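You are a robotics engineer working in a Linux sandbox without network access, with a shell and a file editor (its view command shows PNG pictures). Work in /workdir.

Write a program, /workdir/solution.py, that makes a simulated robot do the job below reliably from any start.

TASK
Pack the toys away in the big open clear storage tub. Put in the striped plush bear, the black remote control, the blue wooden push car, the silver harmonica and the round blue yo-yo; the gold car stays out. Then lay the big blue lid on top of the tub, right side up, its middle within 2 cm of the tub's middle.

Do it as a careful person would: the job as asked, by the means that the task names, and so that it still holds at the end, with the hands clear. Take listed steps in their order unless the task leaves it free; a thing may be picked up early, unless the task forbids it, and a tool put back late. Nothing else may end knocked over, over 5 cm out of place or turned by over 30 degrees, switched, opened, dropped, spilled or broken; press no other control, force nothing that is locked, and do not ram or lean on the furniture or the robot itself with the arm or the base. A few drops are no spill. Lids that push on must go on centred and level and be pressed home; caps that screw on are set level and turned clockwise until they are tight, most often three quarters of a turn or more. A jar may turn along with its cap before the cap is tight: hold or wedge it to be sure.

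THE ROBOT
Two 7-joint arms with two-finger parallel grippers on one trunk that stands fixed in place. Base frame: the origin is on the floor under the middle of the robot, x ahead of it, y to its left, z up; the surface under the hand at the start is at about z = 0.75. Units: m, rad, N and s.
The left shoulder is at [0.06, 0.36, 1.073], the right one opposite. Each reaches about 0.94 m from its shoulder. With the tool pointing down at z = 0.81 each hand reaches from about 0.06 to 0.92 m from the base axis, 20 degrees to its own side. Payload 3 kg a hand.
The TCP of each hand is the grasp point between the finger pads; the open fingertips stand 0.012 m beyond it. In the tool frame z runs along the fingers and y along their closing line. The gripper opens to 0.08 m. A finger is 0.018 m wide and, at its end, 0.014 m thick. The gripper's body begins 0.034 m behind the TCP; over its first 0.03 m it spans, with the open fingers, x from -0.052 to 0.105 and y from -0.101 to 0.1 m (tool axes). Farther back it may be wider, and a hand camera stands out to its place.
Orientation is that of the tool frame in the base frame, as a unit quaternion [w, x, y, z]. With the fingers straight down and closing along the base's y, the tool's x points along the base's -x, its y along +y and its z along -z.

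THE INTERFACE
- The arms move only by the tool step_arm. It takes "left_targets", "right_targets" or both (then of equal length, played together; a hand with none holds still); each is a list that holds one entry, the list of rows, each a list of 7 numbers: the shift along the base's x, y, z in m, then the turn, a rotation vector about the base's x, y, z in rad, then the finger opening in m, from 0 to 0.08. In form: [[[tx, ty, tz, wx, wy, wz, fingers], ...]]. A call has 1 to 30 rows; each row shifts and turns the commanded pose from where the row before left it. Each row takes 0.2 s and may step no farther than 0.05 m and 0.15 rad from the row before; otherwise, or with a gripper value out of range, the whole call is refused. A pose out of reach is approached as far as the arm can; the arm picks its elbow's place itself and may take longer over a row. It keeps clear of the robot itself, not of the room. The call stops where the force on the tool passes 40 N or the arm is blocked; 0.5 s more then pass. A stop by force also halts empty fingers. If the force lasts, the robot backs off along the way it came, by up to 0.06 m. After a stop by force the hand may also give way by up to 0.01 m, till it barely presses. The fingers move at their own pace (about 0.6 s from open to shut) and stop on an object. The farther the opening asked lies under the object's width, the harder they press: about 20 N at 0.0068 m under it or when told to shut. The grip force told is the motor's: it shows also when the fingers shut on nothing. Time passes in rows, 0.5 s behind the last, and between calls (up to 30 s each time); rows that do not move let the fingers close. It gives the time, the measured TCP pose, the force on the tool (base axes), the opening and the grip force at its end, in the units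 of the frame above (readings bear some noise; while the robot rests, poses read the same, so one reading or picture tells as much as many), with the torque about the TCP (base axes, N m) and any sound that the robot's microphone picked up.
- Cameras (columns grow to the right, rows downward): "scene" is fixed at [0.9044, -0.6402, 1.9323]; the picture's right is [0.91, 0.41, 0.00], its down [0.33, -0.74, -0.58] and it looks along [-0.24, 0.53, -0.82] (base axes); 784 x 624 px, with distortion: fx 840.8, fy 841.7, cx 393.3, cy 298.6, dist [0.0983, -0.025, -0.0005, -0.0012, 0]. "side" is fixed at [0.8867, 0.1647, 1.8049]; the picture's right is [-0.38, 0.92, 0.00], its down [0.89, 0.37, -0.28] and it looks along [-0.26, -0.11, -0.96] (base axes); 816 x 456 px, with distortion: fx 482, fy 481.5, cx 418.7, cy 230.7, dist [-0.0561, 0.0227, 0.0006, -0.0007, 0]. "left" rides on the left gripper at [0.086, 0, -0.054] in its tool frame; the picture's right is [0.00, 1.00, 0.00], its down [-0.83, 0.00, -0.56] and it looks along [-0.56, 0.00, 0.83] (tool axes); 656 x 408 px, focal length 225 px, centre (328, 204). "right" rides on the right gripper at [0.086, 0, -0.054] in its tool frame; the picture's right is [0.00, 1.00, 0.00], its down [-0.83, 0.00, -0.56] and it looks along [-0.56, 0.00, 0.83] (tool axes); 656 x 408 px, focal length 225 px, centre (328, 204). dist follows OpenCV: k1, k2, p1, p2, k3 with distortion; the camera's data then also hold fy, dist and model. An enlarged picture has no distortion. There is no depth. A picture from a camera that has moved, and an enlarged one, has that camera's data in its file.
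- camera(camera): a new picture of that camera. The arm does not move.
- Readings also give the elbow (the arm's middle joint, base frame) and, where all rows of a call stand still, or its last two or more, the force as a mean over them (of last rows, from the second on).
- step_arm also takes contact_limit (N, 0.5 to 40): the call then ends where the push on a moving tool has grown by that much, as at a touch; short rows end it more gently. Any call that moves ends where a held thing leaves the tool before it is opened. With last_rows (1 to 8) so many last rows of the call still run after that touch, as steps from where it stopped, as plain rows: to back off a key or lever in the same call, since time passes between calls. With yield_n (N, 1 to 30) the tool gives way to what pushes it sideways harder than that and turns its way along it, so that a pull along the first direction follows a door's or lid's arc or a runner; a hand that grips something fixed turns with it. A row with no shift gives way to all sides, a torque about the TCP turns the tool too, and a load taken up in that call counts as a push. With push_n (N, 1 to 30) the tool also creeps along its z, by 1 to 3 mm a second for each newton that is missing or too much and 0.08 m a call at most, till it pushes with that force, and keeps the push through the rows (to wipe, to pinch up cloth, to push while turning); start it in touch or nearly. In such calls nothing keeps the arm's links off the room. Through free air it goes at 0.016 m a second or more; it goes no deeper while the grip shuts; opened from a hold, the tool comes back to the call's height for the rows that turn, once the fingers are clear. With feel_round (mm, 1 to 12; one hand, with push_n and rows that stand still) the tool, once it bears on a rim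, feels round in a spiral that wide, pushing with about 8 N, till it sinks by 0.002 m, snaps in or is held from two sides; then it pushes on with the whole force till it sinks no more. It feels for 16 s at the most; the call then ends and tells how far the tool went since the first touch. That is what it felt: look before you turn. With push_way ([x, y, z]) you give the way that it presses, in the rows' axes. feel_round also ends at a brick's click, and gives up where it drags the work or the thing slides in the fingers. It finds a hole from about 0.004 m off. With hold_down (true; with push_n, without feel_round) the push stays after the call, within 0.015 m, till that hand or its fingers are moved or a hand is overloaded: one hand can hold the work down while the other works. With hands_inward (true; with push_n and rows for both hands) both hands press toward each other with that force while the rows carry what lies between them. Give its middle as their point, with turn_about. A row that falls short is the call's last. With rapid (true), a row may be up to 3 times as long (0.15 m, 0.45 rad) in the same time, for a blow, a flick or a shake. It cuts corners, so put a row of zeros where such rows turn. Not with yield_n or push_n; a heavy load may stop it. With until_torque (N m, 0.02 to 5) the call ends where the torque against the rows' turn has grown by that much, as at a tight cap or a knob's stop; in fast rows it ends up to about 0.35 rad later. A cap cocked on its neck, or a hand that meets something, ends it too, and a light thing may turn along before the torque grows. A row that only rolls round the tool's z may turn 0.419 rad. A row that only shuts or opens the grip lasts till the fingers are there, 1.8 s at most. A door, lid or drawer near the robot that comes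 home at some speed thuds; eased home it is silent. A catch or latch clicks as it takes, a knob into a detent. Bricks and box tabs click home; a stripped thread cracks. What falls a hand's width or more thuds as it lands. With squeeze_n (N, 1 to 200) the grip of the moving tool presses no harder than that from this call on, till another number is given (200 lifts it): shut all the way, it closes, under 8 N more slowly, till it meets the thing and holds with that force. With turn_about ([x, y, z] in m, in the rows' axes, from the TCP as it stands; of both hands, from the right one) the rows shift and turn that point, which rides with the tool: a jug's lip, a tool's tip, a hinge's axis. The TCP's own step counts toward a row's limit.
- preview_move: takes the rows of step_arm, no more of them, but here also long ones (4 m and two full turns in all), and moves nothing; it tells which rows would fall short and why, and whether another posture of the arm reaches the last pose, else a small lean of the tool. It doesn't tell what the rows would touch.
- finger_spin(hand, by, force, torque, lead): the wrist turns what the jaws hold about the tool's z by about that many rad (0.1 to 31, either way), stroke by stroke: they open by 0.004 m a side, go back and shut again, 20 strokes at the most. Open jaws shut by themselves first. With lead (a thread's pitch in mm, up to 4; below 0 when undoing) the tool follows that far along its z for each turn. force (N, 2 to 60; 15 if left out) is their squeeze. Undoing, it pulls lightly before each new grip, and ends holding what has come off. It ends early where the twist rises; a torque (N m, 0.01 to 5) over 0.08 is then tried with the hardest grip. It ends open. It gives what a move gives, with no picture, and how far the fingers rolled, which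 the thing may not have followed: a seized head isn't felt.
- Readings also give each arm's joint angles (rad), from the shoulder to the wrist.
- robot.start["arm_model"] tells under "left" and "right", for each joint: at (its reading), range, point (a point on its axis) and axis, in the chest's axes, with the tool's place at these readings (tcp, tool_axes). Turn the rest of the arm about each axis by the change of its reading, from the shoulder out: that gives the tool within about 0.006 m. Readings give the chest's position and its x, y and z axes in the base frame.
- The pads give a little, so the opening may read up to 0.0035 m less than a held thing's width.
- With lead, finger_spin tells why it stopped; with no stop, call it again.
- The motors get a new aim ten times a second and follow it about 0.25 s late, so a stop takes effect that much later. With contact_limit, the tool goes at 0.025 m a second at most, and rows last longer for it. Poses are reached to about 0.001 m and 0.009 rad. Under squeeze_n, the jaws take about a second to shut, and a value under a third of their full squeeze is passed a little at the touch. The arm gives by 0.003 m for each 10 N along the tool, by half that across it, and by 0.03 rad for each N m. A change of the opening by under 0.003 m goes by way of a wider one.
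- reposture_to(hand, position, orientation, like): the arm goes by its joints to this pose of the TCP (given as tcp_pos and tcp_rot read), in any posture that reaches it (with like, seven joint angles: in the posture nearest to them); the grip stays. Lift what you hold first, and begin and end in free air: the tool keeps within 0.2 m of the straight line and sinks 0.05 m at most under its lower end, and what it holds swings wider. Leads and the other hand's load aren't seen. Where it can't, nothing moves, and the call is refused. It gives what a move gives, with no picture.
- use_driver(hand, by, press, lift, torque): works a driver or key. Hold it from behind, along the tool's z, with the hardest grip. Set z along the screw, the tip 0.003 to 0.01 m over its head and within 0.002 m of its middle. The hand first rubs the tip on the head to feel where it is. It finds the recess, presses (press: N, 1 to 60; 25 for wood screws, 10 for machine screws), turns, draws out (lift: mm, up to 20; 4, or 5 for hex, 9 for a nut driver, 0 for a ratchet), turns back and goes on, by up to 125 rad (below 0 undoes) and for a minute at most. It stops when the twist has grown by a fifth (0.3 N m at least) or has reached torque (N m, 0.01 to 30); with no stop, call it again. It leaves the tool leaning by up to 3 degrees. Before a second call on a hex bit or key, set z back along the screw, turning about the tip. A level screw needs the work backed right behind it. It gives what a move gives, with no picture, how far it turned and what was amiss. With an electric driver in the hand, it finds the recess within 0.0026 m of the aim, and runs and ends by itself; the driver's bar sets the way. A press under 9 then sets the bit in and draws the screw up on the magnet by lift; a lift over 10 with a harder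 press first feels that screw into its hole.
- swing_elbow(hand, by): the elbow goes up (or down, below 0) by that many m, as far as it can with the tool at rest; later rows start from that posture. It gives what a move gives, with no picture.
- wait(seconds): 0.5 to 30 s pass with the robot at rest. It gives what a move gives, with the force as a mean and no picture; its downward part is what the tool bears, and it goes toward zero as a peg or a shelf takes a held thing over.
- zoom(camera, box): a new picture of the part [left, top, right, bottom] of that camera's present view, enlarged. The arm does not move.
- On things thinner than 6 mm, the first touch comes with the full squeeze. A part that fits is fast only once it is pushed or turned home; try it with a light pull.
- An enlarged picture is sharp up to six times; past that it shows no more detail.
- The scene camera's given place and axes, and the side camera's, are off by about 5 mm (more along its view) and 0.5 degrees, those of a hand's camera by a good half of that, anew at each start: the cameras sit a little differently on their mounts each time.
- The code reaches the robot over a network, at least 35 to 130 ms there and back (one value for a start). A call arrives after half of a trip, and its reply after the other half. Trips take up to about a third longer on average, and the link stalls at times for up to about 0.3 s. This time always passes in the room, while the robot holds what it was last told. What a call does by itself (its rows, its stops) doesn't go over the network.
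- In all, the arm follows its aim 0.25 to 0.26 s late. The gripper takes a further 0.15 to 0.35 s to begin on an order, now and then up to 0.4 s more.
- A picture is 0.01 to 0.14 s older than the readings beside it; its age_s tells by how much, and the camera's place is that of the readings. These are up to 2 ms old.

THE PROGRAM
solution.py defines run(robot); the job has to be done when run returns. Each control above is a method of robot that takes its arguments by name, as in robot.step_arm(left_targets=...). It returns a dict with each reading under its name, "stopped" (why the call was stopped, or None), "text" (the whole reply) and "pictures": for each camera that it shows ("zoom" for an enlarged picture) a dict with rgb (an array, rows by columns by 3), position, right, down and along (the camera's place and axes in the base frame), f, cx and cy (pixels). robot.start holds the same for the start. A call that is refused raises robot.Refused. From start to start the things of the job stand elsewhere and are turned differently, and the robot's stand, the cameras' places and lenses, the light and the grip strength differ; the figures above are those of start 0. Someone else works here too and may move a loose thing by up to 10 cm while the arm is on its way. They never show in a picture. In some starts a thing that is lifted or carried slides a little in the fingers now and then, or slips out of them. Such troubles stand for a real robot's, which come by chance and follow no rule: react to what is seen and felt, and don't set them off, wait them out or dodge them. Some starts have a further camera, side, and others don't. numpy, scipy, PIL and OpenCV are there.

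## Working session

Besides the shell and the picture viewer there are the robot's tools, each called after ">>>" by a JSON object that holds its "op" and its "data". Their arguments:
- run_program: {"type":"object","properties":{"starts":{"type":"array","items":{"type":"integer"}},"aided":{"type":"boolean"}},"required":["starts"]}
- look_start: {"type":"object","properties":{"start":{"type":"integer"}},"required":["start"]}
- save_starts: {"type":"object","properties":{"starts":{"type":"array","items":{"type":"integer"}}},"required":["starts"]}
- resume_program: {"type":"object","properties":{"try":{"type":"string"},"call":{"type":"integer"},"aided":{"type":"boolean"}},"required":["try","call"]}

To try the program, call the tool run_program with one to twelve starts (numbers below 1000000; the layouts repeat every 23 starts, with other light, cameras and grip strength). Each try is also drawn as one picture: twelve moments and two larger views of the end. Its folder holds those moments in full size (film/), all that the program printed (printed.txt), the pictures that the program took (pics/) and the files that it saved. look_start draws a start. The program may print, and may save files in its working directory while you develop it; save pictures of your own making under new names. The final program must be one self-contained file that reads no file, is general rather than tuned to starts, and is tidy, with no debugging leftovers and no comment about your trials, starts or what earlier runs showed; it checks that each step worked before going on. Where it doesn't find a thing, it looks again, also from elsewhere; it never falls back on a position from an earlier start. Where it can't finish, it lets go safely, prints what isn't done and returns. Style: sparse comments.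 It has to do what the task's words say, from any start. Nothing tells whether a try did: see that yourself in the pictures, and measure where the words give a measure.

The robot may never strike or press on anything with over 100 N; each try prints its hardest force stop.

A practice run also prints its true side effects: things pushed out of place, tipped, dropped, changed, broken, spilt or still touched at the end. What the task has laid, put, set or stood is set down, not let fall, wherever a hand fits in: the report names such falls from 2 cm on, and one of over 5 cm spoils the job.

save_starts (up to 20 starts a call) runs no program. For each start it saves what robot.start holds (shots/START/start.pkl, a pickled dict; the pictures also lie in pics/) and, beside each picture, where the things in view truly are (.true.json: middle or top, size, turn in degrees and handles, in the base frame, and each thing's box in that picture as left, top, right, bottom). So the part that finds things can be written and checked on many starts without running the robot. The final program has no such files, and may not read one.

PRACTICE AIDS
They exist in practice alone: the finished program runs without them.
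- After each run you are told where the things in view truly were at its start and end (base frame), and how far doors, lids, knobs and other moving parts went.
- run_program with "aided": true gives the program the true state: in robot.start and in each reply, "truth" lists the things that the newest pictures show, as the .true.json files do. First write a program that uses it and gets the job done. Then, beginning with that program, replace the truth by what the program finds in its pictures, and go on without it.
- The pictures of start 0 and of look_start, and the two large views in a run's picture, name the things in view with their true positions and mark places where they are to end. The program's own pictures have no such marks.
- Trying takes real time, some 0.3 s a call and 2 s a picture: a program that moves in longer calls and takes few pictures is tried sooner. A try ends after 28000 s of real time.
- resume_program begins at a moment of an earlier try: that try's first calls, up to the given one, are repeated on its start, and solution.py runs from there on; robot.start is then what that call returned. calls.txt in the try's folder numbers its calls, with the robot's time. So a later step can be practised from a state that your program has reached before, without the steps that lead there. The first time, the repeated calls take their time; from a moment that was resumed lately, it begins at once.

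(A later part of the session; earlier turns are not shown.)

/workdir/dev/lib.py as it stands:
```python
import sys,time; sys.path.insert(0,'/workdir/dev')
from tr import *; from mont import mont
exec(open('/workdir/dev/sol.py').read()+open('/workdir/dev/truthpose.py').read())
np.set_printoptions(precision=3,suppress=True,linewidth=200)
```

```bash
cd /workdir; cat src/d_see.py
```

```text
# ---------------------------------------------------------------- cameras

LENS = np.array([0.086, 0.0, -0.054])
LENS_TILT = 34.2 * DEG

# Name, weight, mean and spread of log(R/G), log(B/G) and log brightness against the lit table.
SHADES = (("wood", 6, (0.32, -1.15, -0.3), (0.045, 0.2, 0.45)),
          ("wood", 2, (0.28, -0.75, -0.3), (0.04, 0.15, 0.4)),
          ("sheen", 0.5, (0.22, -0.46, -0.1), (0.035, 0.08, 0.35)),
          ("grey", 1.5, (-0.07, 0.03, 0.3), (0.05, 0.055, 0.35)),
          ("azure", 1, (-0.98, 0.44, -0.25), (0.24, 0.055, 0.4)),
          ("azure", 0.6, (-1.25, 0.57, -1.0), (0.3, 0.06, 0.45)),
          ("blue", 1, (-0.4, 0.49, -0.5), (0.12, 0.09, 0.45)),
          ("tan", 1, (0.11, -0.25, 0.1), (0.04, 0.06, 0.42)),
          ("black", 1, (-0.08, 0.08, -1.4), (0.1, 0.11, 0.42)),
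          ("dull", 0.5, (0.15, -0.18, -1.0), (0.09, 0.12, 0.45)),
          ("brown", 1, (0.32, -0.26, -0.55), (0.06, 0.07, 0.42)),
          ("orange", 0.3, (0.88, -0.35, -0.6), (0.16, 0.15, 0.6)),
          ("olive", 1, (0.0, -0.47, 0.1), (0.04, 0.1, 0.55)))

# How well each shade speaks for the colour of a part.
PAINTS = {"wood": {"wood": 1, "sheen": 1},
          "azure": {"azure": 1, "blue": 0.8},
          "blue": {"blue": 1, "azure": 0.2, "black": 0.3},
          "tan": {"tan": 1, "dull": 0.7, "sheen": 0.4, "brown": 0.4},
          "black": {"black": 1, "dull": 0.5, "grey": 0.42, "orange": 0.3},
          "black flank": {"black": 1, "dull": 0.85, "brown": 0.8, "orange": 0.5, "sheen": 0.45, "wood": 0.3},
          "orange": {"orange": 1, "brown": 0.4, "dull": 0.3, "black": 0.3, "wood": 0.3},
          "steel": {"grey": 1, "dull": 0.85, "tan": 0.6, "brown": 0.65, "black": 0.55, "sheen": 0.2},
          "steel flank": {"grey": 0.9, "dull": 0.9, "tan": 0.6, "brown": 0.85, "black": 0.7, "sheen": 0.45, "wood": 0.3},
          "fur": {"brown": 1, "tan": 0.9, "dull": 0.7, "grey": 0.2, "sheen": 0.2},
          "white": {"grey": 1, "tan": 0.5, "olive": 0.3, "dull": 0.3},
          "wool": {"olive": 1, "orange": 0.7, "dull": 0.5, "tan": 0.3}}


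def looking_from(x, y, height, heading, slant):
    """The tool pose that puts its camera at this place, slanted from the vertical toward the heading."""
    attitude = turn(z=heading) @ turn(y=LENS_TILT - slant) @ DOWN
    return shift(x, y, TABLE + height) @ attitude @ shift(*-LENS)


def blur(image, sigma):
    return cv2.GaussianBlur(image.astype(np.float32), (0, 0), sigma)


def fill_hull(canvas, pixels, value):
    hull = cv2.convexHull(np.rint(np.clip(pixels, -4000, 4000) * 16).astype(np.int32))
    cv2.fillConvexPoly(canvas, hull, value, cv2.LINE_8, 4)


class View:
    """A picture from a hand's camera; mount is how that camera sits off its given place."""

    def __init__(self, side, picture, opening, mount):
        self.side, self.rgb, self.opening, self.f = side, picture["rgb"], opening, picture["f"]
        self.centre = np.array([picture["cx"], picture["cy"]]) - 0.5
        self.given = shift(*picture["position"])
        self.given[:3, :3] = np.column_stack([picture[axis] for axis in ("right", "down", "along")])
        self.remount(mount)

    def remount(self, mount):
        self.pose = self.given @ mount
        self.inverse, self.grounds = np.linalg.inv(self.pose), {}
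        tool = self.given @ np.linalg.inv(shift(*LENS) @ turn(y=-LENS_TILT) @ turn(z=np.pi / 2))
        self.clear = np.ones(self.rgb.shape[:2], np.float32)
        self.clear[368:] = 0
        for s in (-1, 1):
            slices = [box_skin((0, s * (self.opening + inner + outer) / 2, z), (0.011, (outer - inner) / 2 + 0.001, 0), 1)
                      for z, inner, outer in FINGER + ((-0.04, 0.008, 0.028),)]
            for pair in zip(slices, slices[1:]):
                fill_hull(self.clear, self.project(apply(tool, np.vstack(pair))), 0)

    def depth(self, points):
        return np.maximum(points @ self.inverse[2, :3] + self.inverse[2, 3], 0.005)

    def project(self, points, inverse=None):
        local = apply(self.inverse if inverse is None else inverse, points)
        return self.f * local[..., :2] / np.maximum(local[..., 2:], 0.005) + self.centre

    def ground(self, height):
        """Where each pixel's ray comes down to this height over the table."""
        if height not in self.grounds:
            columns, rows = np.meshgrid(*((np.arange(n) - c) / self.f for n, c in zip(self.clear.shape[::-1], self.centre)))
            rays = np.dstack([columns, rows, np.ones_like(rows)]) @ self.pose[:3, :3].T
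            reach = (self.pose[2, 3] - TABLE - height) / np.maximum(-rays[..., 2:], 0.05)
            self.grounds[height] = (self.pose[:2, 3] + reach * rays[..., :2]).astype(np.float32)
        return self.grounds[height]

    @cached_property
    def paleness(self):
        return np.log(blur(self.rgb.min(2), 0.6) + 25)

    @cached_property
    def paints(self):
        """For each colour, how likely each pixel is to show it."""
        red, green, blue = cv2.split(np.log(blur(self.rgb, 0.8) + 4))
        table = (blue - green < -0.7) & (np.abs(red - green - 0.37) < 0.25)
        warmth, light = 0.0, 4.3
        if table.mean() > 0.03:
            warmth, light = float(np.median((red - green)[table])) - 0.32, float(np.percentile(green[table], 85))
        features = red - green - warmth, blue - green + 0.7 * warmth, green - (light + 4.3) / 2
        odds = {"other": 1.0}
        for name, weight, means, spreads in SHADES:
            off = sum(np.square((feature - mean) / spread) for feature, mean, spread in zip(features, means, spreads))
            odds[name] = odds.get(name, 0) + weight / float(np.prod(spreads)) / np.square(np.square(np.square(1 + off / 13)))
        total = sum(odds.values())
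        return {colour: sum(share * odds[name] for name, share in shades.items()) / total
                for colour, shades in PAINTS.items()}


def sample(image, pixels):
    return cv2.remap(image, np.clip(pixels, -9, 9999).astype(np.float32), None, cv2.INTER_LINEAR)


@dataclass
class Surround:
    """What may hide a thing or be taken for it."""
    things: tuple = ()
    clutter: Relief = None

    def mask(self, view, target=None):
        """The pixels free of the fingers, the tub, the clutter and the things nearer than the target point."""
        clear = view.clear.copy()
        eye = view.pose[:3, 3]
        for thing in self.things:
            points = apply(thing.pose, thing.shape.hull)
            points = points[view.depth(points) > 0.01]
            nearer = target is None or np.linalg.norm(thing.middle - eye) < np.linalg.norm(target - eye)
            if len(points) > 2 and (nearer or thing.shape in (TUB, LID_SHAPE)):
                fill_hull(clear, view.project(points), 0)
        for height in (0.001, 0.025) if self.clutter else ():
            clear[self.clutter.at(view.ground(height)) > height] = 0
        return clear


# ---------------------------------------------------------------- finding the tub

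STEP = 0.004
PLAN = np.stack(np.meshgrid(np.arange(0.14, 1.1, STEP), np.arange(-0.8, 0.8, STEP), indexing="ij"), -1)
TUB_RINGS = np.array([squircle(half, z, 72) for half, z in ((0.1202, 0.1075), (0.0951, 0.0013), (0.0636, 0.0023))])


def from_above(view, height):
    """For each cell of the plan, at this height, its pixel in the view."""
    return view.project(np.dstack([PLAN, np.full(PLAN.shape[:2], TABLE + height)]))


def steepness(view):
    eye = view.pose[:3, 3]
    return 1 / (1 + np.square(PLAN - eye[:2]).sum(2) / (eye[2] - TABLE) ** 2).astype(np.float32)


def stamp(outlines, yaw, reach, filled):
    """Outlines drawn at the plan's scale, as a filter kernel."""
    half = int(reach / STEP) + 1
    kernel = np.zeros((2 * half + 1,) * 2, np.uint8)
    for outline in outlines:
        cells = apply(turn(z=yaw), outline)[:, 1::-1] / STEP + half
        if filled:
            fill_hull(kernel, cells, 255)
        else:
            cv2.polylines(kernel, [np.rint(cells * 16).astype(np.int32)], True, 255, 1, cv2.LINE_AA, 4)
    return kernel.astype(np.float32) / 255


def spread(image, kernel):
    return cv2.filter2D(image, -1, kernel, borderType=cv2.BORDER_CONSTANT)


def peaks(votes, yaws, count, apart):
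    """The poses on the table with the most votes, not too near each other."""
    best, which = votes.max(0), votes.argmax(0)
    for _ in range(count):
        i, j = np.unravel_index(best.argmax(), best.shape)
        if best[i, j] > 0:
            yield on_table(*PLAN[i, j], yaws[which[i, j]])
        cv2.circle(best, (int(j), int(i)), int(apart / STEP), 0, -1)


def guess_tub(views):
    """Places where pale lines match the tub's rim and the rings on its floor."""
    yaws = np.arange(0, 90, 9) * DEG
    votes = 0
    for ring in TUB_RINGS:
        total = seen = 0
        for view in views:
            pixels = from_above(view, ring[0, 2])
            lines = np.minimum(cv2.morphologyEx(sample(view.paleness, pixels), cv2.MORPH_TOPHAT, disc(2)) / 0.15, 1)
            clear = cv2.erode(sample(view.clear, pixels), disc(4))
            total += (lines - blur(lines, 3)) * clear
            seen += clear
        layer = blur(total / (seen + 0.5), 0.6)
        votes += np.array([spread(layer, stamp([ring], yaw, 0.15, False)) for yaw in yaws])
    return peaks(votes, yaws, 3, 0.02)


def ring_marks(view, clear, tub, reach):
    """Points of the tub's rings, where a pale line was found near each, and the lines' normals.

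    Last comes, for each visible point, whether a line was found and whether it is on the rim.
    """
    pixels = view.project(apply(tub, TUB_RINGS))
    normals = (np.roll(pixels, 1, 1) - np.roll(pixels, -1, 1)).reshape(-1, 2)[:, ::-1] * (1, -1)
    normals /= np.linalg.norm(normals, axis=1, keepdims=True) + 1e-9
    points, pixels = TUB_RINGS.reshape(-1, 3), pixels.reshape(-1, 2)
    across = np.arange(-0.02, 0.0201, 0.0005)
    stride = normals * (view.f / view.depth(apply(tub, points)))[:, None]
    lines = pixels[:, None] + across[:, None] * stride[:, None]
    ridge = -gaussian_filter1d(sample(view.paleness, lines).astype(float), 4, order=2, truncate=6) * 16
    best = np.where(np.abs(across) <= reach, ridge * (1 - 0.5 * (across / reach) ** 2), -1).argmax(1)
    before, peak, after = (ridge[np.arange(len(best)), best + k] for k in (-1, 0, 1))
    visible = sample(clear, lines)[:, np.abs(across) < reach + 0.005].min(1) > 0.99
    found = visible & (peak > 0.02) & (np.abs(across[best]) < reach - 0.0006) & (2 * peak > before + after)
    offset = across[best] + 0.0005 * np.clip((after - before) / (2 * (2 * peak - before - after) + 1e-9), -2, 2)
    return points[found], (pixels + offset[:, None] * stride)[found], normals[found], np.c_[found, points[:, 2] > 0.1][visible]


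def fit_tub(views, tub, hiders=(), calibrate=False):
    """Refine the tub's pose, and with calibrate the cameras' mounts; also gives the share of lines found."""
    masks = [Surround(hiders).mask(view) for view in views]
    slack = np.array([0.01, 0.01, 0.1] + ([0.003] * 3 + [0.3 * DEG] * 3) * len(SIDES) * calibrate)
    state = np.zeros(len(slack))

    def poses(state):
        change = state * slack
        mounts = {side: shift(*off[:3]) @ turn(*off[3:]) for side, off in zip(SIDES, change[3:].reshape(-1, 6))}
        return shift(*change[:2]) @ tub @ turn(z=change[2]), mounts

    def errors(state):
        pose, mounts = poses(state)
        misses = [0.3 * state] * 4
        for view, (points, pixels, normals, _) in zip(views, marks):
            inverse = np.linalg.inv(view.given @ mounts[view.side]) if calibrate else None
            misses.append(((view.project(apply(pose, points), inverse) - pixels) * normals).sum(1))
        return np.concatenate(misses)

    for reach in (0.01, 0.007, 0.004, 0.003):
        marks = [ring_marks(view, mask, poses(state)[0], reach) for view, mask in zip(views, masks)]
        state = least_squares(errors, state, loss="cauchy", f_scale=200 * reach).x
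        for view in views if calibrate else ():
            view.remount(poses(state)[1][view.side])
    found, rim = np.vstack([mark[3] for mark in marks]).T
    return *poses(state), max(found[rim].sum() / (rim.sum() + 4), found.sum() / (len(found) + 8))


# ---------------------------------------------------------------- finding toys and lid

def back_to_front(shape, eye):
    main = shape.parts[0]

    def nearness(part):
        if part is main or part.colour in GLOSSY.values():
            return (0 if part is main else -2), 0
        gaps = np.r_[part.low - main.high, main.low - part.high]
        facing = np.r_[eye - main.high, main.low - eye][gaps.argmax()]
        return np.sign(facing), -np.linalg.norm((part.low + part.high) / 2 - eye)

    return sorted(shape.parts, key=nearness)


class Patch:
    """The part of a view round a thing, on which its shape is drawn and compared."""

    def __init__(self, view, thing, surround):
        self.view = view
        pixels = view.project(apply(thing.pose, thing.shape.hull))
        size = np.array(view.clear.shape[::-1])
        low, high = np.clip(pixels.min(0), 0, size), np.clip(pixels.max(0), 0, size)
        margin = min(70, 4 + 0.03 * view.f / view.depth(thing.middle))
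        self.corner, end = (np.clip(edge, 0, size).astype(int) for edge in (low - margin, high + margin))
        self.box = np.s_[self.corner[1]:end[1], self.corner[0]:end[0]]
        detail = 400 if thing.shape is LID_SHAPE else 140
        self.size = np.ceil((end - self.corner) * min(1, detail / np.sqrt(np.prod(end - self.corner)))).astype(int)
        self.scale = self.size / (end - self.corner)
        mask = surround.mask(view, thing.middle)
        rim = np.vstack([apply(shift(*step) @ thing.pose, thing.shape.hull) for step in product((-0.006, 0.006), repeat=2)])
        self.whole = sample(mask, view.project(rim)[None]).mean()
        self.clear = self.cut(mask)
        self.colours = sorted({part.colour for part in thing.shape.parts})
        self.maps = [self.cut(view.paints[colour]) for colour in self.colours]
        # The small orange key tells the remote's ends apart, so it counts more.
        self.evidence = [(6 * share - 2.4 if colour == "orange" else 2 * share - 1) * self.clear
                         for colour, share in zip(self.colours, self.maps)]
        self.area = self.clear[self.draw(thing.shape.parts, thing.pose) > 0].sum() * (view.depth(thing.middle) > 0.03)

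    def cut(self, image):
        return cv2.resize(image[self.box], self.size.tolist(), interpolation=cv2.INTER_AREA)

    def draw(self, parts, pose):
        canvas = np.zeros(self.clear.shape, np.uint8)
        inverse = self.view.inverse @ pose
        for part in parts:
            pixels = (self.view.project(part.hull, inverse) - self.corner + 0.5) * self.scale - 0.5
            pixels -= 0.45 * np.sign(pixels - pixels.mean(0))
            fill_hull(canvas, pixels, 1 + self.colours.index(part.colour))
        return canvas

    def order(self, thing):
        return back_to_front(thing.shape, apply(np.linalg.inv(thing.pose), self.view.pose[:3, 3]))

    def support(self, parts, pose):
        canvas = self.draw(parts, pose)
        return sum(float(evidence[canvas == k].sum()) for k, evidence in enumerate(self.evidence, 1))

    def tally(self, thing):
        """Matching and visible pixels within the thing's outline, then the same for a band round it."""
        canvas = self.draw(self.order(thing), thing.pose)
        width = max(2, 0.1 * np.sqrt(np.count_nonzero(canvas)))
        band = (cv2.dilate(canvas, disc(width + 1)) > 0) & (cv2.dilate(canvas, disc(1)) == 0)
        inside = sum((share * self.clear)[canvas == k].sum() for k, share in enumerate(self.maps, 1))
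        shown = np.bincount(canvas.ravel(), minlength=len(self.maps) + 1)[1:] + 1
        outside = np.average(self.maps, 0, shown) * self.clear
        return np.array([inside, self.clear[canvas > 0].sum(), outside[band].sum(), self.clear[band].sum()])


def climb(score, free, steps):
    state = np.zeros(len(free))
    best = score(state)
    for step in steps:
        for _ in range(8):
            start = state
            for move in np.eye(len(free))[free] * step:
                for trial in (state + move, state - move):
                    if (value := score(trial)) > best:
                        state, best = trial, value
                        break
            if state is start:
                break
            if (value := score(2 * state - start)) > best:
                state, best = 2 * state - start, value
    return state, best


STEPS = (0.006, 0.003, 0.0015, 0.0007)
FLAT = (0.1, 0.1, 0, 0, 0, 0.1)
LOOSE = (0.03, 0.03, 0.02, 0.012, 0.012, 0.03)


class Matcher:
    """Fits shapes to the views round one place."""

    def __init__(self, views, thing, surround=Surround()):
        patches = sorted((Patch(view, thing, surround) for view in views), key=lambda patch: -patch.area * patch.whole)
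        self.patches = [patch for patch in patches[:3] if patch.area > 60]
        self.area = sum(patch.area for patch in self.patches) + 100
        self.whole = max((patch.whole for patch in self.patches if patch.area > self.area / 6), default=0)

    def fit(self, thing, slack, frame=None, steps=STEPS):
        """Slack is how freely it shifts along and turns about the frame's axes; turns count 0.05 m to the radian."""
        frame = shift(*thing.middle) @ turn(z=yaw_of(thing.pose)) if frame is None else frame
        local, slack = np.linalg.inv(frame) @ thing.pose, np.array(slack)
        lever = 0.15 if thing.shape is LID_SHAPE else 0.05
        orders = [patch.order(thing) for patch in self.patches]

        def pose_at(state):
            return frame @ shift(*state[:3]) @ turn(*state[3:] / lever) @ local

        def score(state):
            pose = pose_at(state)
            support = sum(patch.support(parts, pose) for patch, parts in zip(self.patches, orders))
            return support / self.area - 0.02 * np.sum(np.square(state / (slack + 1e-9)))

        state, best = climb(score, slack > 0, steps)
        return Sighting(thing.shape, pose_at(state), best)

    def fit_any(self, item, thing):
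        """The best fit over all ways in which the thing may lie level there."""
        level = shift(*thing.middle[:2], thing.bottom) @ turn(z=yaw_of(thing.pose))
        fits = []
        for shape in item.shapes:
            for angle in range(0, shape.period or 1, 60 if thing.shape.round else 180):
                fit = self.fit(Sighting(shape, level @ turn(z=angle * DEG)), FLAT, steps=STEPS[:3])
                fits.append((fit.score + 0.03 * np.isclose(shape.height, item.shapes[0].height), fit))
        return self.fit(max(fits, key=lambda fit: fit[0])[1], FLAT, steps=STEPS[2:])

    def scored(self, thing):
        """The score is near 1 where the thing's colours fill its outline and end there."""
        inside, area, outside, band = sum((patch.tally(thing) for patch in self.patches), np.array([0, 30, 0, 30]))
        return replace(thing, score=inside / area - outside / band)


def guess_thing(views, shape, surround, allowed, rest):
    """Places where the colours, seen from above, match the shape's outline."""
    height = rest + 0.6 * shape.height
    colours = {part.colour for part in shape.parts} - {*KEYS, *GLOSSY.values()}
    layers, seen = dict.fromkeys(colours, 0), 0.05
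    for view in views:
        pixels = from_above(view, height)
        weight = sample(surround.mask(view, view.pose[:3, 3]), pixels) * steepness(view)
        seen = seen + weight
        for colour in colours:
            layers[colour] = layers[colour] + sample(view.paints[colour], pixels) * weight
    reach = np.linalg.norm(shape.hull[:, :2], axis=1).max() + 0.02
    yaws = np.arange(0, shape.period or 1, 15) * DEG
    votes = []
    for yaw in yaws:
        whole = stamp([shape.hull], yaw, reach, True)
        ring = cv2.dilate(whole, disc(4)) - cv2.dilate(whole, disc(2))
        kernels = {colour: stamp([part.hull for part in shape.parts if part.colour == colour], yaw, reach, True)
                   for colour in colours}
        votes.append(sum(spread(layers[colour] / seen, kernel / kernel.sum() - ring / ring.sum()) * np.sqrt(kernel.sum())
                         for colour, kernel in kernels.items()))
    return [Sighting(shape, shift(z=rest) @ pose) for pose in peaks(np.array(votes) * allowed, yaws, 4, 0.03)]


def find_thing(views, item, surround, allowed, rests):
    """The best match for a thing that lies about level at one of these heights."""
    found = []
    for shape, rest in product(item.shapes, rests):
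        for guess in guess_thing(views, shape, surround, allowed, rest):
            matcher = Matcher(views, guess, surround)
            fit = matcher.scored(matcher.fit(guess, FLAT, steps=STEPS[:3]))
            found.append((fit.score * min(1, matcher.whole + 0.15) + 0.1 * (shape is item.shapes[0]), fit))
    if not found:
        return None
    best = max(found, key=lambda fit: fit[0])[1]
    matcher = Matcher(views, best, surround)
    best = matcher.fit_any(item, best)
    loose = best
    for _ in range(3):
        loose = matcher.fit(loose, LOOSE)
    if loose.score > best.score + 0.06 and loose.middle[2] > TABLE + rests[0] + loose.shape.middle[2] + 0.005:
        best = loose
    return replace(best, score=matcher.scored(best).score * min(1, matcher.whole + 0.25))


def lid_outline(view, clear):
    """The directions in a picture in which the lid's edge is in plain view, and how far out it lies in each."""
    blob = cv2.morphologyEx((view.paints["azure"] * clear > 0.5).astype(np.uint8), cv2.MORPH_OPEN, disc(2))
    contours = cv2.findContours(blob, cv2.RETR_EXTERNAL, cv2.CHAIN_APPROX_SIMPLE)[0]
    edge = max(contours, key=cv2.contourArea, default=np.zeros((1, 1, 2), int))[:, 0]
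    ways = squircle(1, 0, 120, 2)[:, :2]
    tips = edge[(edge @ ways.T).argmax(0)]
    plain = cv2.erode(clear, disc(4), borderValue=0)[tips[:, 1], tips[:, 0]] > 0.5
    return ways[plain], (tips * ways).sum(1)[plain]


def fit_lid(views, lid, hiders):
    """The lid's pose at any tilt, from its outline in several views."""
    views = [patch.view for patch in Matcher(views, lid).patches]
    outlines = [lid_outline(view, Surround(hiders).mask(view)) for view in views]

    def pose_at(state):
        return shift(*lid.pose[:3, 3] + 0.1 * state[:3]) @ turn(*state[3:5]) @ turn(z=state[5])

    def errors(state):
        points = apply(pose_at(state), LID_SHAPE.skin)
        return np.hstack([state[:5]] + [(view.project(points) @ ways.T).max(0) - reach
                                        for view, (ways, reach) in zip(views, outlines)])

    starts = [(0, 0, 0, *tilt, yaw) for tilt in product((-0.3, 0.3), repeat=2) for yaw in (0, np.pi / 4)]
    fits = [least_squares(errors, start, loss="soft_l1", max_nfev=40) for start in starts]
    lid = Sighting(LID_SHAPE, pose_at(least_squares(errors, min(fits, key=lambda fit: fit.cost).x, loss="cauchy").x))
    return Matcher(views, lid).scored(lid)


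def fit_held_lid(view, tool, held):
    """The lid hangs from the fingers, so it can only pivot about them and slip a little."""
    lid = Sighting(LID_SHAPE, tool @ held)
    for _ in range(2):
        matcher = Matcher([view], lid)
        lid = matcher.fit(lid, (0.01, 0.001, 0.003, 0.1, 0.03, 0.02), tool @ shift(z=0.008))
    return matcher.scored(lid)


def novelty(view, earlier, move):
    """Where a view differs from an earlier one from about the same place, with the scene moved so since."""
    ground = np.dstack([view.ground(0.03), np.full(view.clear.shape, TABLE + 0.03)])
    now, then = (np.log(blur(each.rgb, 1) + 15) for each in (view, earlier))
    then = sample(then, earlier.project(apply(np.linalg.inv(move), ground)))
    then += np.median(now - then)
    change = np.maximum(now - cv2.dilate(then, disc(1)), cv2.erode(then, disc(1)) - now).max(2)
    return cv2.morphologyEx(np.clip(change / 0.12, 0, 1), cv2.MORPH_CLOSE, disc(3))


def map_clutter(views, things=None):
    """The wall and what lies before the table; given the known things, also all else that covers it."""
    seen = bare = np.zeros(PLAN.shape[:2], bool)
    votes = np.zeros((2, *seen.shape))
    for view in views:
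        mask = Surround(things or ()).mask(view)
        for vote, height in zip(votes, (0.025, 0)):
            pixels = from_above(view, height)
            clear, wood = cv2.erode(sample(mask, pixels), disc(2)) > 0.99, sample(view.paints["wood"], pixels)
            vote += clear * (0.6 - wood) * steepness(view) ** 2
        seen, bare = seen | clear, bare | clear & (wood > 0.88)
    # Glossy flanks mirror the wood, so the steeper views can outvote a slanting one.
    bare &= votes.min(0) <= 0
    z = np.zeros(seen.shape)
    if things:
        _, labels, sizes, _ = cv2.connectedComponentsWithStats((seen & ~bare).astype(np.uint8), connectivity=4)
        covered = (labels > 0) & (sizes[labels, cv2.CC_STAT_AREA] > 40)
        covered = cv2.dilate(cv2.morphologyEx(covered.astype(np.uint8), cv2.MORPH_CLOSE, disc(3)), disc(1))
        # The broader a thing is, the higher it is taken to be.
        z = covered * np.minimum(0.07, 0.02 + 1.5 * STEP * cv2.distanceTransform(covered, cv2.DIST_L2, 3))
    table = PLAN[(cv2.morphologyEx(bare.astype(np.uint8), cv2.MORPH_OPEN, disc(3)) > 0) & (np.abs(PLAN[..., 1]) < 0.5), 0]
    z[PLAN[..., 0] < table.min(initial=0.3)] = 0.002
    z[PLAN[..., 0] > table.max(initial=0.9)] = 0.4
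    to_plan = np.c_[np.eye(2) * CELL, (CORNER - PLAN[0, 0])[::-1]] / STEP
    flags = cv2.INTER_NEAREST | cv2.WARP_INVERSE_MAP
    return Relief(cv2.warpAffine(z.astype(np.float32), to_plan, GRID.shape[1::-1], flags=flags, borderMode=cv2.BORDER_REPLICATE))
```

```bash
cd /workdir; cat dev/aid2.py; cat dev/data.py; cat dev/brief.sh; cat dev/t_pack.py | head -60
```

```text
import pickle, time, traceback
np.set_printoptions(precision=3, suppress=True, linewidth=200)
NAMES[LID] = 'blue tub lid'
def fmt(x):
    if isinstance(x, (float, np.floating)): return '%.3f' % x
    if isinstance(x, tuple): return '(' + ' '.join(map(fmt, x)) + ')'
    return str(x)
LOG = []
def log(*a): LOG.append('[%d/%d] ' % (Spy.n, len(SHOTS)) + ' '.join(map(fmt, a)))
TRUTH, SHOTS = {}, []
WATCH = [*NAMES.values(), 'clear storage tub', 'gold toy car']
class Spy:
    n = 0
    def __init__(s, r): s.r = r; s.start = r.start; s.Refused = r.Refused; s.note(r.start)
    def note(s, o):
        for t in o.get('truth') or ():
            old = TRUTH.get(t['name'])
            if old and t['name'] in WATCH and 'left_width' in o:
                d = np.subtract(t['centre'], old['centre'])
                if np.linalg.norm(d) > 0.004 and (o['left_gripper_force'] < 3 and o['right_gripper_force'] < 3 or t['name'] in WATCH[-2:]): log('   t %.0f %s moved' % (o['clock'], t['name']), d, 'tilt', t.get('tilt'))
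            TRUTH[t['name']] = t
        if o.get('stopped') and 'as much as was asked' not in o['stopped']: log('   STOP', o['stopped'][:160])
        return o
    def __getattr__(s, k):
        def f(**a):
            Spy.n += 1
            try: o = s.note(getattr(s.r, k)(**a))
            except s.Refused as e: log('   REFUSED', k, str(e)[:200]); raise
            if k == 'reposture_to': log('   reposture', a['hand'], np.array(a['like']), np.array(o[a['hand'] + '_joint angles']))
            return o
        return f
def terr(item, th):
    t = TRUTH.get(NAMES[item])
    if not t: return ''
    h = {BEAR: 0.03, CAR: 0.0353}.get(item, th.shape.height / 2) if th.shape is item.shapes[0] else th.shape.height / 2
    e = (apply(th.pose, [0, 0, h]) - t['centre']) * 1000
    dy = wrap(yaw_of(th.pose) - yaw_of(true_pose(t)), th.shape.period * DEG or 1e-6) / DEG
    return '%s%s e%s y%.0f t%.0f/%s s%.2f' % (item.name.split()[-1][:4], item.shapes.index(th.shape) or '', e.round().astype(int), dy, th.tilt / DEG, t.get('tilt'), th.score)
def tuberr(w):
    t = TRUTH.get('clear storage tub')
    return t and 'tub e%s y%.0f' % (((w.tub[:2, 3] - t['centre'][:2]) * 1000).round().astype(int), wrap(yaw_of(w.tub) / DEG - t['yaw'], 90))
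def hook(cls, name, after=None, before=None):
    f = getattr(cls, name) if cls else globals()[name]
    def g(*a, **k):
        before and before(*a, **k)
        r = f(*a, **k)
        after and after(r, *a, **k)
        return r
    setattr(cls, name, g) if cls else globals().__setitem__(name, g)
def shot(v, w, side):
    tag = '/'.join(f.name for f in traceback.extract_stack()[-7:-2] if f.name != 'g')
    p = dict(rgb=cv2.imencode('.png', v.rgb)[1], f=v.f, cx=v.centre[0] + .5, cy=v.centre[1] + .5, position=v.given[:3, 3], right=v.given[:3, 0], down=v.given[:3, 1], along=v.given[:3, 2])
    SHOTS.append(dict(tag=tag, side=side, pic=p, truth=dict(TRUTH), mounts=w.mounts, tub=w.tub, things={i.name: (i.shapes.index(t.shape), t.pose) for i, t in w.things.items()}, lost={i.name: p for i, p in w.lost.items()}, last={k: x for k, x in w.arms.reading.items() if k not in ('pictures', 'truth', 'text')}))
hook(World, 'shoot', shot)
hook(World, 'survey', lambda r, w: log('survey', tuberr(w), *[terr(i, t) for i, t in w.things.items()]))
hook(World, 'inspect', lambda r, w: log('inspect', tuberr(w), *[terr(i, t) for i, t in w.things.items() if w.in_tub(t.middle)]))
hook(World, 'find', lambda r, w, i, v: len(v) < 4 and log('find', terr(i, w.things[i]) if r else 'FAILED'))
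hook(World, 'recheck', lambda r, w, i, s: log('  recheck', terr(i, r), 'drift', drift(w.things[i], r)))
hook(World, 'track_tub', lambda r, w, v, h=(): (h or not r) and log('  track', r, tuberr(w)))
hook(Job, 'take', lambda r, j, i, g: log('  width', j.arms.width(g.side)), lambda j, i, g: log('TAKE', i.name, g.side, 'cost', g.cost, 'grip', (g.grip.x, g.grip.angle, g.grip.risk), 'lean', (lean_and_yaw(g.side, g.tool)[0][:2] / DEG).round()))
hook(Job, 'draw', None, lambda j, t, g, m, l: log('  DRAW', m, l))
hook(Job, 'stow', None, lambda j, t, sh, g, s: log('  stow fall', s.fall, 'cost', s.cost))
hook(Arms, 'feel', lambda r, *a: r > 0.003 and log('  feel left', r))
hook(Halt, '__init__', lambda r, h, m: log('HALT', m[:100]))
hook(None, 'fit_held_lid', lambda r, *a: log('  held', terr(LID, r)))
_run = run
def run(robot):
    t = time.process_time()
    try: _run(Spy(robot))
    finally:
        pickle.dump(SHOTS, open('shots.pkl', 'wb')); log('cpu', time.process_time() - t)
        open('log.txt', 'w').write('\n'.join(LOG) + '\n')
from lib import *
def shots(r):
    S=pickle.load(open(f'/workdir/runs/{r}/shots.pkl','rb'))
    for s in S: s['pic']['rgb']=cv2.imdecode(s['pic']['rgb'],1)
    return S
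def runs(*pats): return sorted(p.split('/')[-2] for pat in pats for p in glob.glob(f'/workdir/runs/{pat}*/shots.pkl'))
def ttub(s): t=s['truth']['clear storage tub']; return on_table(*t['centre'][:2],t['yaw']*DEG)
def mkview(s,mount=np.eye(4)): return View(s['side'],s['pic'],s['last'][s['side']+'_width'],mount)
def perr(a,b,per=2*np.pi): return np.r_[(a[:3,3]-b[:3,3])*1000,wrap(yaw_of(a)-yaw_of(b),per)/DEG].round(1)
MOUNTS=pickle.load(open('/workdir/dev/mounts.pkl','rb'))
def outline(im,v,th,k=1,col=(0,255,0)):
    for p in th.shape.parts:
        h=cv2.convexHull(np.rint(((v.project(apply(th.pose,p.skin))+.5)*k-.5)*16).astype(np.int32)); cv2.polylines(im,[h],True,col,1,cv2.LINE_AA,4)
def crop(v,things,size=400,gain=1.5,pad=1.25):
    P=v.project(apply(things[0].pose,things[0].shape.skin)); c=(P.min(0)+P.max(0))/2; k=size/(np.ptp(P,axis=0).max()*pad)
    k=min(k,5); im=cv2.resize((255*(v.rgb/255.)**(1/gain)).astype(np.uint8),None,fx=k,fy=k,interpolation=cv2.INTER_CUBIC)
    for th,col in zip(things,[(0,255,0),(255,0,0),(0,255,255),(255,0,255),(255,255,0)]): outline(im,v,th,k,col)
    return cv2.getRectSubPix(im,(size,size),tuple(map(float,c*k)))
ITEMS={i.name:i for i in (*TOYS,LID)}
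def world_at(r,idx):
    S=shots(r); MM=pickle.load(open('/workdir/dev/m13.pkl','rb')); w=World(None,None); w.mounts=MM.get(r) or S[-1]['mounts']
    things=lambda s:{ITEMS[n]:Sighting(ITEMS[n].shapes[k],p) for n,(k,p) in s['things'].items()}
    s=next(s for s in S if 'inspect' in s['tag'])
    w.clutter=map_clutter([mkview(x,w.mounts[x['side']]) for x in S[:8]],[*things(s).values(),Sighting(TUB,s['tub'])])
    w.things,w.tub=things(S[idx]),S[idx]['tub']
    return w,S
def gs(g): return '%s c%.1f x%.3f z%.3f r%.1f op%.3f lean%s'%(g.side,g.cost,g.grip.x,g.grip.z,g.grip.risk,g.opening,(lean_and_yaw(g.side,g.tool)[0][:2]/DEG).round())
def relief_im(cl,truth):
    im=cv2.applyColorMap(np.clip(cl.z/0.08*255,0,255).astype(np.uint8),cv2.COLORMAP_JET)[:,:,::-1].copy()
    for n,t in truth.items():
        if 'size' in t and 'yaw' in t:
            box=apply(on_table(*t['centre'][:2],t['yaw']*DEG),np.array([(1,1,0),(1,-1,0),(-1,-1,0),(-1,1,0)])*np.array(t['size'])/2)
            cv2.polylines(im,[np.rint((box[:,:2]-CORNER)/CELL)[:,::-1].astype(np.int32)],True,(255,255,255))
    return im[100:520,150:900][::-1,::-1]
AM=start(0)['arm_model']
def fk(side,q):
    M=AM[side]; T=shift(z=1.073); P=[];A=[]
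    for at,p,a,x in zip(M['at'],M['point'],M['axis'],q):
        P.append(apply(T,p)); A.append(T[:3,:3]@a); T=T@shift(*p)@turn(*np.array(a)*(x-at))@shift(*-np.array(p))
    return np.array(P),np.array(A),apply(T,M['tcp'])
def toolof(L,side):
    tool=shift(*L[side+'_tcp_pos']); tool[:3,:3]=Rotation.from_quat(np.roll(L[side+'_tcp_rot'],-1)).as_matrix(); return tool
import json,os
from PIL import Image
def pics(r):
    out=[]
    for f in sorted(glob.glob(f'/workdir/runs/{r}/pics/*.json')):
        n,side=os.path.basename(f)[:-5].split('_',1)
        if side not in SIDES or int(n)==0: continue
        p=json.load(open(f)); p['rgb']=np.array(Image.open(f[:-4]+'png').convert('RGB'))
        v=View(side,p,.08,np.eye(4)); v.n=int(n); v.tool=v.given@np.linalg.inv(shift(*LENS)@turn(y=-LENS_TILT)@turn(z=np.pi/2)); out.append(v)
    return out
def lspics(P):
    for i,v in enumerate(P): print(i,v.n,v.side,v.tool[:3,3].round(3),'z',v.tool[:3,2].round(2),'y',v.tool[:3,1].round(2))
#!/bin/bash
# brief.sh RUN : notable events of each try
for d in /workdir/runs/$1_start*; do echo "== ${d##*_} $(cat $d/printed.txt 2>/dev/null | tr -d '\n' | cut -c1-200)"
python - $d <<'P'
import sys,re
for l in open(sys.argv[1]+'/log.txt'):
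    l=re.sub(' +',' ',l.strip()); show=False
    if re.search('HALT|FAILED|REFUSED|DRAW|track False',l): show=True
    if 'STOP' in l and 'left the tool' not in l: show=True
    m=re.search(r'moved \[(.*)\]',l)
    if m:
        d=[abs(float(x)) for x in m[1].split()]; show=max(d)>.02 or 'gold' in l or ('tub moved' in l and max(d)>.007)
    m=re.search(r'feel left (\S+)',l)
    if m: show=float(m[1])>.0075
    m=re.search(r'TAKE.*cost (\S+)',l)
    if m: show=float(m[1])>7
    if 'survey' in l and not re.match(r'\[2[0-5]/12',l): show=True
    if show: print('  ',re.sub(r'stopped in row (\d+) \(\w+ hand\): ',r'row \1 ',l)[:110])
P
done
from lib import *
tub=on_table(0.5,0.2,0.0); packed={}
for toy in TOYS:
    sh=toy.shapes[0]; P=Packer(tub,packed); res=[]
    for g in sh.grips:
        if not g.firm: continue
        for flip in (0,np.pi):
          for pitch in (0,16,-16):
            held=np.linalg.inv(shift(g.x,0,g.z)@turn(z=g.angle+flip)@turn(y=pitch*DEG)@DOWN)
            t=time.time(); s=P.best(toy,sh,Grasp('left',None,held,g,0,0))
            print(toy.name,'ang %.1f flip %.1f pitch %d'%(g.angle,flip,pitch),'cost %.3f fall %.3f'%(s.cost,s.fall),s.rest[:3,3]-tub[:3,3],round(yaw_of(s.rest)/DEG),np.round(lean_and_yaw('left',s.tool)[0][:2]/DEG),'%.1fs'%(time.time()-t))
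            res.append(s)
    s=min(res,key=lambda s:s.cost); packed[toy]=Sighting(sh,s.rest)
cv2.imwrite('/workdir/v/a.png',cv2.resize((Packer(tub,packed).ground.z[180:320,530:670]*2300).astype(np.uint8),None,fx=3,fy=3))
```

```bash
cd /workdir; ls runs/034_start247; grep -n -i -E "stow|pack " runs/034_start247/log.txt | head -40; echo; grep -n -i -E "stow|pack " runs/034_start122/log.txt | head -40
```

```text
calls.txt
film
film.png
log.txt
pics
printed.txt
shots.pkl
solution.py
7:[33/16]   stow fall 0.005 cost 0.010
16:[54/21]   stow fall 0.010 cost 0.014
24:[74/26]   stow fall 0.000 cost 0.005
48:[124/37]   stow fall 0.001 cost 0.016
65:[165/48]   stow fall 0.001 cost 0.044
74:[184/54]   stow fall 0.001 cost 0.043

8:[34/16]   stow fall 0.005 cost 0.012
18:[56/21]   stow fall 0.018 cost 0.037
27:[75/26]   stow fall 0.014 cost 0.023
48:[127/37]   stow fall 0.002 cost 0.020
55:[146/42]   stow fall 0.002 cost 0.043
```

```bash
cd /workdir; sed -n 1,90p runs/034_start247/log.txt | cut -c1-260
```

```text
[22/12] survey tub e[-2  1] y-0 lid e[-1  0  0] y-0 t0/0 s0.89 bear e[-1  1  0] y3 t0/None s0.78 car e[-1  1  0] y0 t0/0 s0.79 yo-y e[-1  1  0] y-0 t0/0 s0.82 cont e[-3  0  0] y-4 t0/0 s0.66 harm e[ 1 -1  0] y-0 t0/0 s0.73
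[27/14] inspect tub e[-2  0] y0
[27/14] TAKE plush bear left cost 0.000 grip (0.000 0.000 0.000) lean [ 0. -0.]
[29/15]   recheck bear e[-3 -1  0] y1 t0/None s0.72 drift 0.005
[32/16]   recheck bear e[-3 -1  0] y-5 t0/None s0.37 drift 0.005
[33/16]   width 0.032
[33/16]   stow fall 0.005 cost 0.010
[35/17]   track True tub e[-2  0] y0
[40/17]    t 90 striped plush bear moved [ 0.001 -0.004 -0.004] tilt None
[43/17]    reposture left [0.483 0.01  0.    2.444 0.    0.407 0.667] [ 0.431 -0.014  0.162  2.37   0.97   0.634 -0.173]
[47/19] inspect tub e[-1  1] y-0 bear e[-2  0  2] y-2 t5/None s0.60
[47/19] TAKE remote control right cost 0.500 grip (0.024 0.000 0.000) lean [-7. -3.]
[50/20]   recheck cont e[ 0 -1  0] y0 t0/0 s0.79 drift 0.006
[53/21]   recheck cont e[ 0 -1  0] y-0 t0/0 s0.82 drift 0.001
[54/21]   width 0.025
[54/21]   stow fall 0.010 cost 0.014
[57/22]   track True tub e[-1  1] y-0
[62/22]    t 143 black remote control moved [-0.002  0.    -0.008] tilt 0
[68/24] inspect tub e[-2  1] y-0 bear e[-2  0  2] y-2 t7/None s0.60 cont e[-1  1  3] y-0 t2/0 s0.52
[68/24] TAKE push car left cost 0.500 grip (-0.009 1.571 0.000) lean [ 7. -4.]
[70/25]   recheck car e[0 2 0] y1 t0/0 s0.81 drift 0.003
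[73/26]   recheck car e[1 1 0] y-1 t0/0 s0.79 drift 0.002
[74/26]   width 0.056
[74/26]   stow fall 0.000 cost 0.005
[76/27]   track True tub e[-2  1] y-0
[86/29] inspect tub e[-1  1] y-0 bear e[-2 -1  0] y-2 t7/None s0.60 cont e[-1  1  3] y0 t2/0 s0.53 car e[-1  1 -2] y-0 t2/0 s0.81
[86/29] TAKE harmonica left cost 7.489 grip (0.034 0.000 2) lean [-15. -26.]
[89/30]   recheck harm e[-1 -1  0] y1 t0/0 s0.93 drift 0.002
[92/31]   recheck harm e[ 0 -1  0] y1 t0/0 s0.89 drift 0.001
[93/31]   width 0.028
[93/31]   DRAW [-0.032 -0.037  0.   ] 0.016
[95/31]    t 226 clear storage tub moved [ 0.001 -0.001  0.005] tilt 3
[95/31]   feel left 0.020
[96/31]    t 227 harmonica moved [-0.002  0.001 -0.018] tilt 0
[97/31]    t 230 clear storage tub moved [-0.002  0.002 -0.005] tilt 0
[97/31]    t 230 blue wooden push car moved [-0.003  0.002 -0.007] tilt 0
[97/31]    t 230 black remote control moved [-0.001  0.001 -0.004] tilt 0
[99/31]    reposture left [ 0.502  0.877  0.     1.1    0.     0.644 -3.136] [ 0.478  0.878  0.038  1.098 -0.045  0.648 -3.114]
[103/31]    reposture right [-0.484 -0.094  0.     2.156  0.     1.079 -0.478] [-0.433 -0.093 -0.049  2.155 -0.002  1.079 -0.476]
[107/33] find harm e[-2 -1  0] y2 t0/0 s0.85
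[110/33]    reposture left [-0.485 -0.095  0.     2.158  0.     1.075 -0.484] [-0.469 -0.094 -0.014  2.159  0.     1.075 -0.483]
[114/34]    reposture left [0.667 0.414 0.    1.638 0.    1.546 0.109] [0.646 0.414 0.028 1.639 0.035 1.545 0.087]
[116/35] inspect tub e[-2  1] y0 bear e[-2  0  1] y-2 t10/None s0.60 cont e[-2  1  3] y0 t3/0 s0.53 car e[ 0  1 -1] y0 t3/0 s0.80
[116/35] TAKE harmonica right cost 1.889 grip (0.000 0.000 0) lean [-14. -26.]
[120/36]   recheck harm e[ 0 -2  0] y0 t0/0 s0.93 drift 0.004
[123/37]   recheck harm e[ 0 -2  0] y1 t0/0 s0.94 drift 0.001
[124/37]   width 0.028
[124/37]   stow fall 0.001 cost 0.016
[126/38]   track True tub e[-2  1] y0
[130/38]    t 306 blue wooden push car moved [-0.002  0.004  0.   ] tilt 0
[135/38]    reposture left [-0.481 -0.088  0.     2.148  0.     1.085 -0.485] [-0.419 -0.089 -0.061  2.149 -0.01   1.086 -0.478]
[139/39]    reposture left [0.667 0.406 0.    1.649 0.    1.543 0.109] [0.646 0.407 0.031 1.648 0.028 1.543 0.096]
[141/40] inspect tub e[-2  1] y0 bear e[-2  0  2] y-2 t10/None s0.60 cont e[-2  1  3] y0 t3/0 s0.53 car e[-1  1 -2] y-0 t3/0 s0.79 harm e[-2  0  0] y0 t4/2 s0.74
[141/40] TAKE yo-yo left cost 1.500 grip (0.000 0.000 0) lean [-11. -21.]
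[143/41]   recheck yo-y e[-1  0  0] y-0 t0/0 s0.86 drift 0.003
[146/42]   recheck yo-y e[ 1 -1  0] y-0 t0/0 s0.65 drift 0.007
[147/42]   width 0.053
[147/42]   DRAW [-0.079  0.009  0.   ] 0.002
[155/44] find yo-y e[-2  1  0] y-0 t0/0 s0.86
[159/46] inspect tub e[-2  1] y0 bear e[-2  0  3] y-2 t13/None s0.59 cont e[-2  1  3] y0 t3/0 s0.53 car e[-1  1 -2] y1 t2/0 s0.82 harm e[-2 -1  1] y0 t3/2 s0.72
[159/46] TAKE yo-yo left cost 0.000 grip (0.000 0.000 0) lean [ 0. -0.]
[161/47]   recheck yo-y e[-1  0  0] y-0 t0/0 s0.86 drift 0.004
[164/48]   recheck yo-y e[-1  0  0] y-0 t0/0 s0.68 drift 0.000
[165/48]   width 0.052
[165/48]   stow fall 0.001 cost 0.044
[166/48]    STOP stopped in row 12 (left hand): the held thing left the tool; the commanded pose is now the measured one
[166/48] HALT stopped in row 12 (left hand): the held thing left the tool; the commanded pose is now the measured 
[174/50] find yo-y e[-1  1  0] y-0 t0/0 s0.84
[178/52] inspect tub e[-2  1] y0 bear e[-2  0  2] y-2 t13/None s0.59 cont e[-2  1  3] y0 t3/0 s0.53 car e[-1  1 -2] y1 t3/0 s0.82 harm e[-2 -1  1] y0 t2/2 s0.72
[178/52] TAKE yo-yo left cost 0.000 grip (0.000 0.000 0) lean [ 0. -0.]
[180/53]   recheck yo-y e[-1 -1  0] y-0 t0/0 s0.86 drift 0.004
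[183/54]   recheck yo-y e[-1 -1  0] y-0 t0/0 s0.68 drift 0.006
[184/54]   width 0.053
[184/54]   stow fall 0.001 cost 0.043
[186/55]   track True tub e[-2  1] y0
[190/55]    t 438 striped plush bear moved [-0.001  0.012  0.   ] tilt None
[190/55]    t 438 yo-yo moved [-0.06   0.002 -0.043] tilt 90
[195/57] inspect tub e[-1  1] y0 bear e[-1 -2  1] y1 t13/None s0.58 cont e[-2  1  3] y0 t3/0 s0.53 car e[-1  1 -3] y1 t2/0 s0.81 harm e[-3 -1  6] y0 t6/2 s0.57 yo-y1 e[-2  0  0] y1 t0/90 s0.74
[195/57] TAKE lid left cost 0.252 grip (0.000 0.000 0.000) lean [ 0. -0.]
[198/57]    reposture left [-0.481 -0.09   0.     2.152  0.     1.078 -0.476] [-0.435 -0.091 -0.044  2.152 -0.003  1.079 -0.475]
[203/59]   recheck lid e[-2  0  0] y-0 t0/0 s0.96 drift 0.001
[207/61]   recheck lid e[-3  0  0] y-0 t0/0 s0.96 drift 0.001
[208/61]       0.001 l: w 0.0116 z 0.7725 off [0. 1. 1.] F [-1.  1.  2.] j3 0.585 r: w 0.0117 z 0.7718 off [0. 1. 0.] F [ 0. -1.  1.] j3 0.03 
[208/61]   width 0.012
[209/61]       0.001 l: w 0.0112 z 0.7725 off [0. 1. 1.] F [ 0. -0.  0.] j3 0.585 r: w 0.011 z 0.7718 off [0. 1. 0.] F [1. 0. 0.] j3 0.035 
[211/61]    STOP stopped in row 5 (left hand): the held thing left the tool; the commanded pose is now the measured one
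[211/61]       0.053 l: w 0.0 z 0.9148 off [0. 0. 0.] F [ 1.  2. -0.] j3 0.82 r: w 0.0109 z 0.914 off [0. 0. 0.] F [-0.  1. -1.] j3 0.45 stopped in row 5 (left hand): the held t
[211/61] HALT stopped in row 5 (left hand): the held thing left the tool; the commanded pose is now the measured o
[214/61]       0.002 l: w 0.0 z 0.8316 off [-1. -1.  0.] F [-0.  1.  1.] j3 0.745 r: w 0.0109 z 0.831 off [-1. -1.  1.] F [ 0. -1. -2.] j3 0.084 
[216/61]       0.006 l: w 0.0 z 0.7766 off [0. 0. 0.] F [-1.  1.  1.] j3 0.625 r: w 0.0109 z 0.7756 off [0. 0. 0.] F [ 1. -1. -0.] j3 0.005 stopped in row 20 (left hand): the force
```

```bash
cd /workdir; for d in runs/0{16,18,20,34}_start*; do echo "$(basename $d) $(grep -E 'TAKE|stow fall' $d/log.txt | awk '/TAKE/{n=$3} /stow fall/{printf "%s:%s/%s ", substr(n,1,3), $4, $6}')"; done
```

```text
016_start12 plu:0.005/0.011 rem:0.010/0.017 pus:0.003/0.009 har:0.002/0.015 yo-:0.014/0.026 
016_start22 plu:0.005/0.012 rem:0.008/0.012 rem:0.007/0.011 pus:0.000/0.004 har:0.001/0.014 yo-:0.004/0.043 
016_start45 plu:0.006/0.012 rem:0.008/0.011 pus:0.003/0.009 har:0.003/0.020 yo-:0.015/0.023 
016_start62 plu:0.005/0.011 rem:0.011/0.016 pus:0.000/0.004 har:0.001/0.016 yo-:0.002/0.045 
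016_start80 plu:0.005/0.013 rem:0.012/0.017 pus:0.003/0.008 har:0.001/0.014 yo-:0.011/0.024 
016_start84 plu:0.005/0.011 rem:0.009/0.012 pus:0.005/0.010 har:0.004/0.024 yo-:0.011/0.016 
016_start85 plu:0.006/0.012 rem:0.008/0.015 pus:0.000/0.004 har:0.001/0.016 yo-:0.014/0.030 
016_start87 plu:0.005/0.011 rem:0.009/0.011 pus:0.005/0.017 har:0.001/0.015 yo-:0.000/0.039 
018_start105 plu:0.005/0.012 rem:0.007/0.015 pus:0.000/0.011 har:0.001/0.016 yo-:0.014/0.031 
018_start106 plu:0.005/0.010 rem:0.011/0.014 pus:0.003/0.009 har:0.001/0.016 yo-:0.015/0.019 
018_start107 plu:0.005/0.010 rem:0.011/0.014 pus:0.003/0.010 har:0.003/0.018 yo-:0.015/0.030 
018_start109 plu:0.005/0.010 rem:0.013/0.016 pus:0.000/0.004 har:0.001/0.014 yo-:0.014/0.041 
018_start112 plu:0.005/0.012 rem:0.011/0.017 pus:0.006/0.013 har:0.002/0.021 yo-:0.015/0.020 
018_start113 plu:0.005/0.012 rem:0.010/0.012 pus:0.003/0.010 har:0.001/0.014 yo-:0.014/0.026 
018_start116 plu:0.007/0.012 rem:0.010/0.014 rem:0.009/0.014 pus:0.003/0.008 har:0.001/0.018 yo-:0.017/0.036 yo-:0.017/0.035 
018_start99 plu:0.005/0.012 rem:0.011/0.014 pus:0.003/0.008 har:0.003/0.021 yo-:0.003/0.045 
020_start109 plu:0.005/0.011 rem:0.010/0.013 pus:0.003/0.010 har:0.000/0.014 yo-:0.013/0.021 
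020_start122 plu:0.005/0.012 rem:0.007/0.039 rem:0.015/0.024 pus:0.003/0.009 har:0.002/0.029 yo-:0.011/0.044 yo-:0.007/0.044 
020_start131 plu:0.006/0.012 rem:0.015/0.019 pus:0.003/0.008 pus:0.003/0.008 har:0.001/0.015 yo-:0.013/0.037 
020_start132 plu:0.005/0.010 rem:0.010/0.015 pus:0.002/0.007 har:0.001/0.017 yo-:0.013/0.020 
020_start137 plu:0.005/0.012 rem:0.014/0.022 pus:0.003/0.017 pus:0.007/0.020 har:0.003/0.021 har:0.001/0.012 yo-:0.000/0.044 
020_start154 plu:0.005/0.011 rem:0.009/0.012 pus:0.003/0.008 pus:0.003/0.008 har:0.002/0.018 har:0.002/0.016 har:0.001/0.016 yo-:0.015/0.026 
034_start106 plu:0.005/0.011 rem:0.008/0.011 pus:0.003/0.007 har:0.000/0.014 yo-:0.010/0.021 
034_start113 plu:0.005/0.013 rem:0.010/0.013 pus:0.003/0.010 har:0.003/0.017 yo-:0.015/0.019 
034_start122 plu:0.005/0.012 rem:0.018/0.037 pus:0.014/0.023 har:0.002/0.020 yo-:0.002/0.043 
034_start154 plu:0.005/0.011 rem:0.013/0.024 pus:0.008/0.019 har:0.002/0.018 yo-:0.018/0.038 
034_start22 plu:0.005/0.011 rem:0.008/0.012 pus:0.002/0.007 har:0.001/0.016 yo-:0.012/0.028 
034_start247 plu:0.005/0.010 rem:0.010/0.014 pus:0.000/0.005 har:0.001/0.016 yo-:0.001/0.044 yo-:0.001/0.043 
034_start269 plu:0.005/0.011 rem:0.007/0.014 pus:0.003/0.009 har:0.003/0.019 yo-:0.015/0.022 
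034_start4 plu:0.005/0.013 rem:0.012/0.021 pus:0.005/0.010 har:0.004/0.020 yo-:0.015/0.028 
034_start75 plu:0.008/0.014 rem:0.010/0.017 pus:0.003/0.008 har:0.002/0.016 yo-:0.012/0.025 
034_start78 plu:0.005/0.010 rem:0.014/0.023 pus:0.008/0.012 har:0.002/0.019 yo-:0.013/0.026 
034_start87 plu:0.005/0.014 rem:0.010/0.016 pus:0.000/0.003 har:0.001/0.014 yo-:0.013/0.024 
034_start88 plu:0.005/0.010 rem:0.011/0.014 pus:0.003/0.008 har:0.001/0.016 yo-:0.017/0.035 
```

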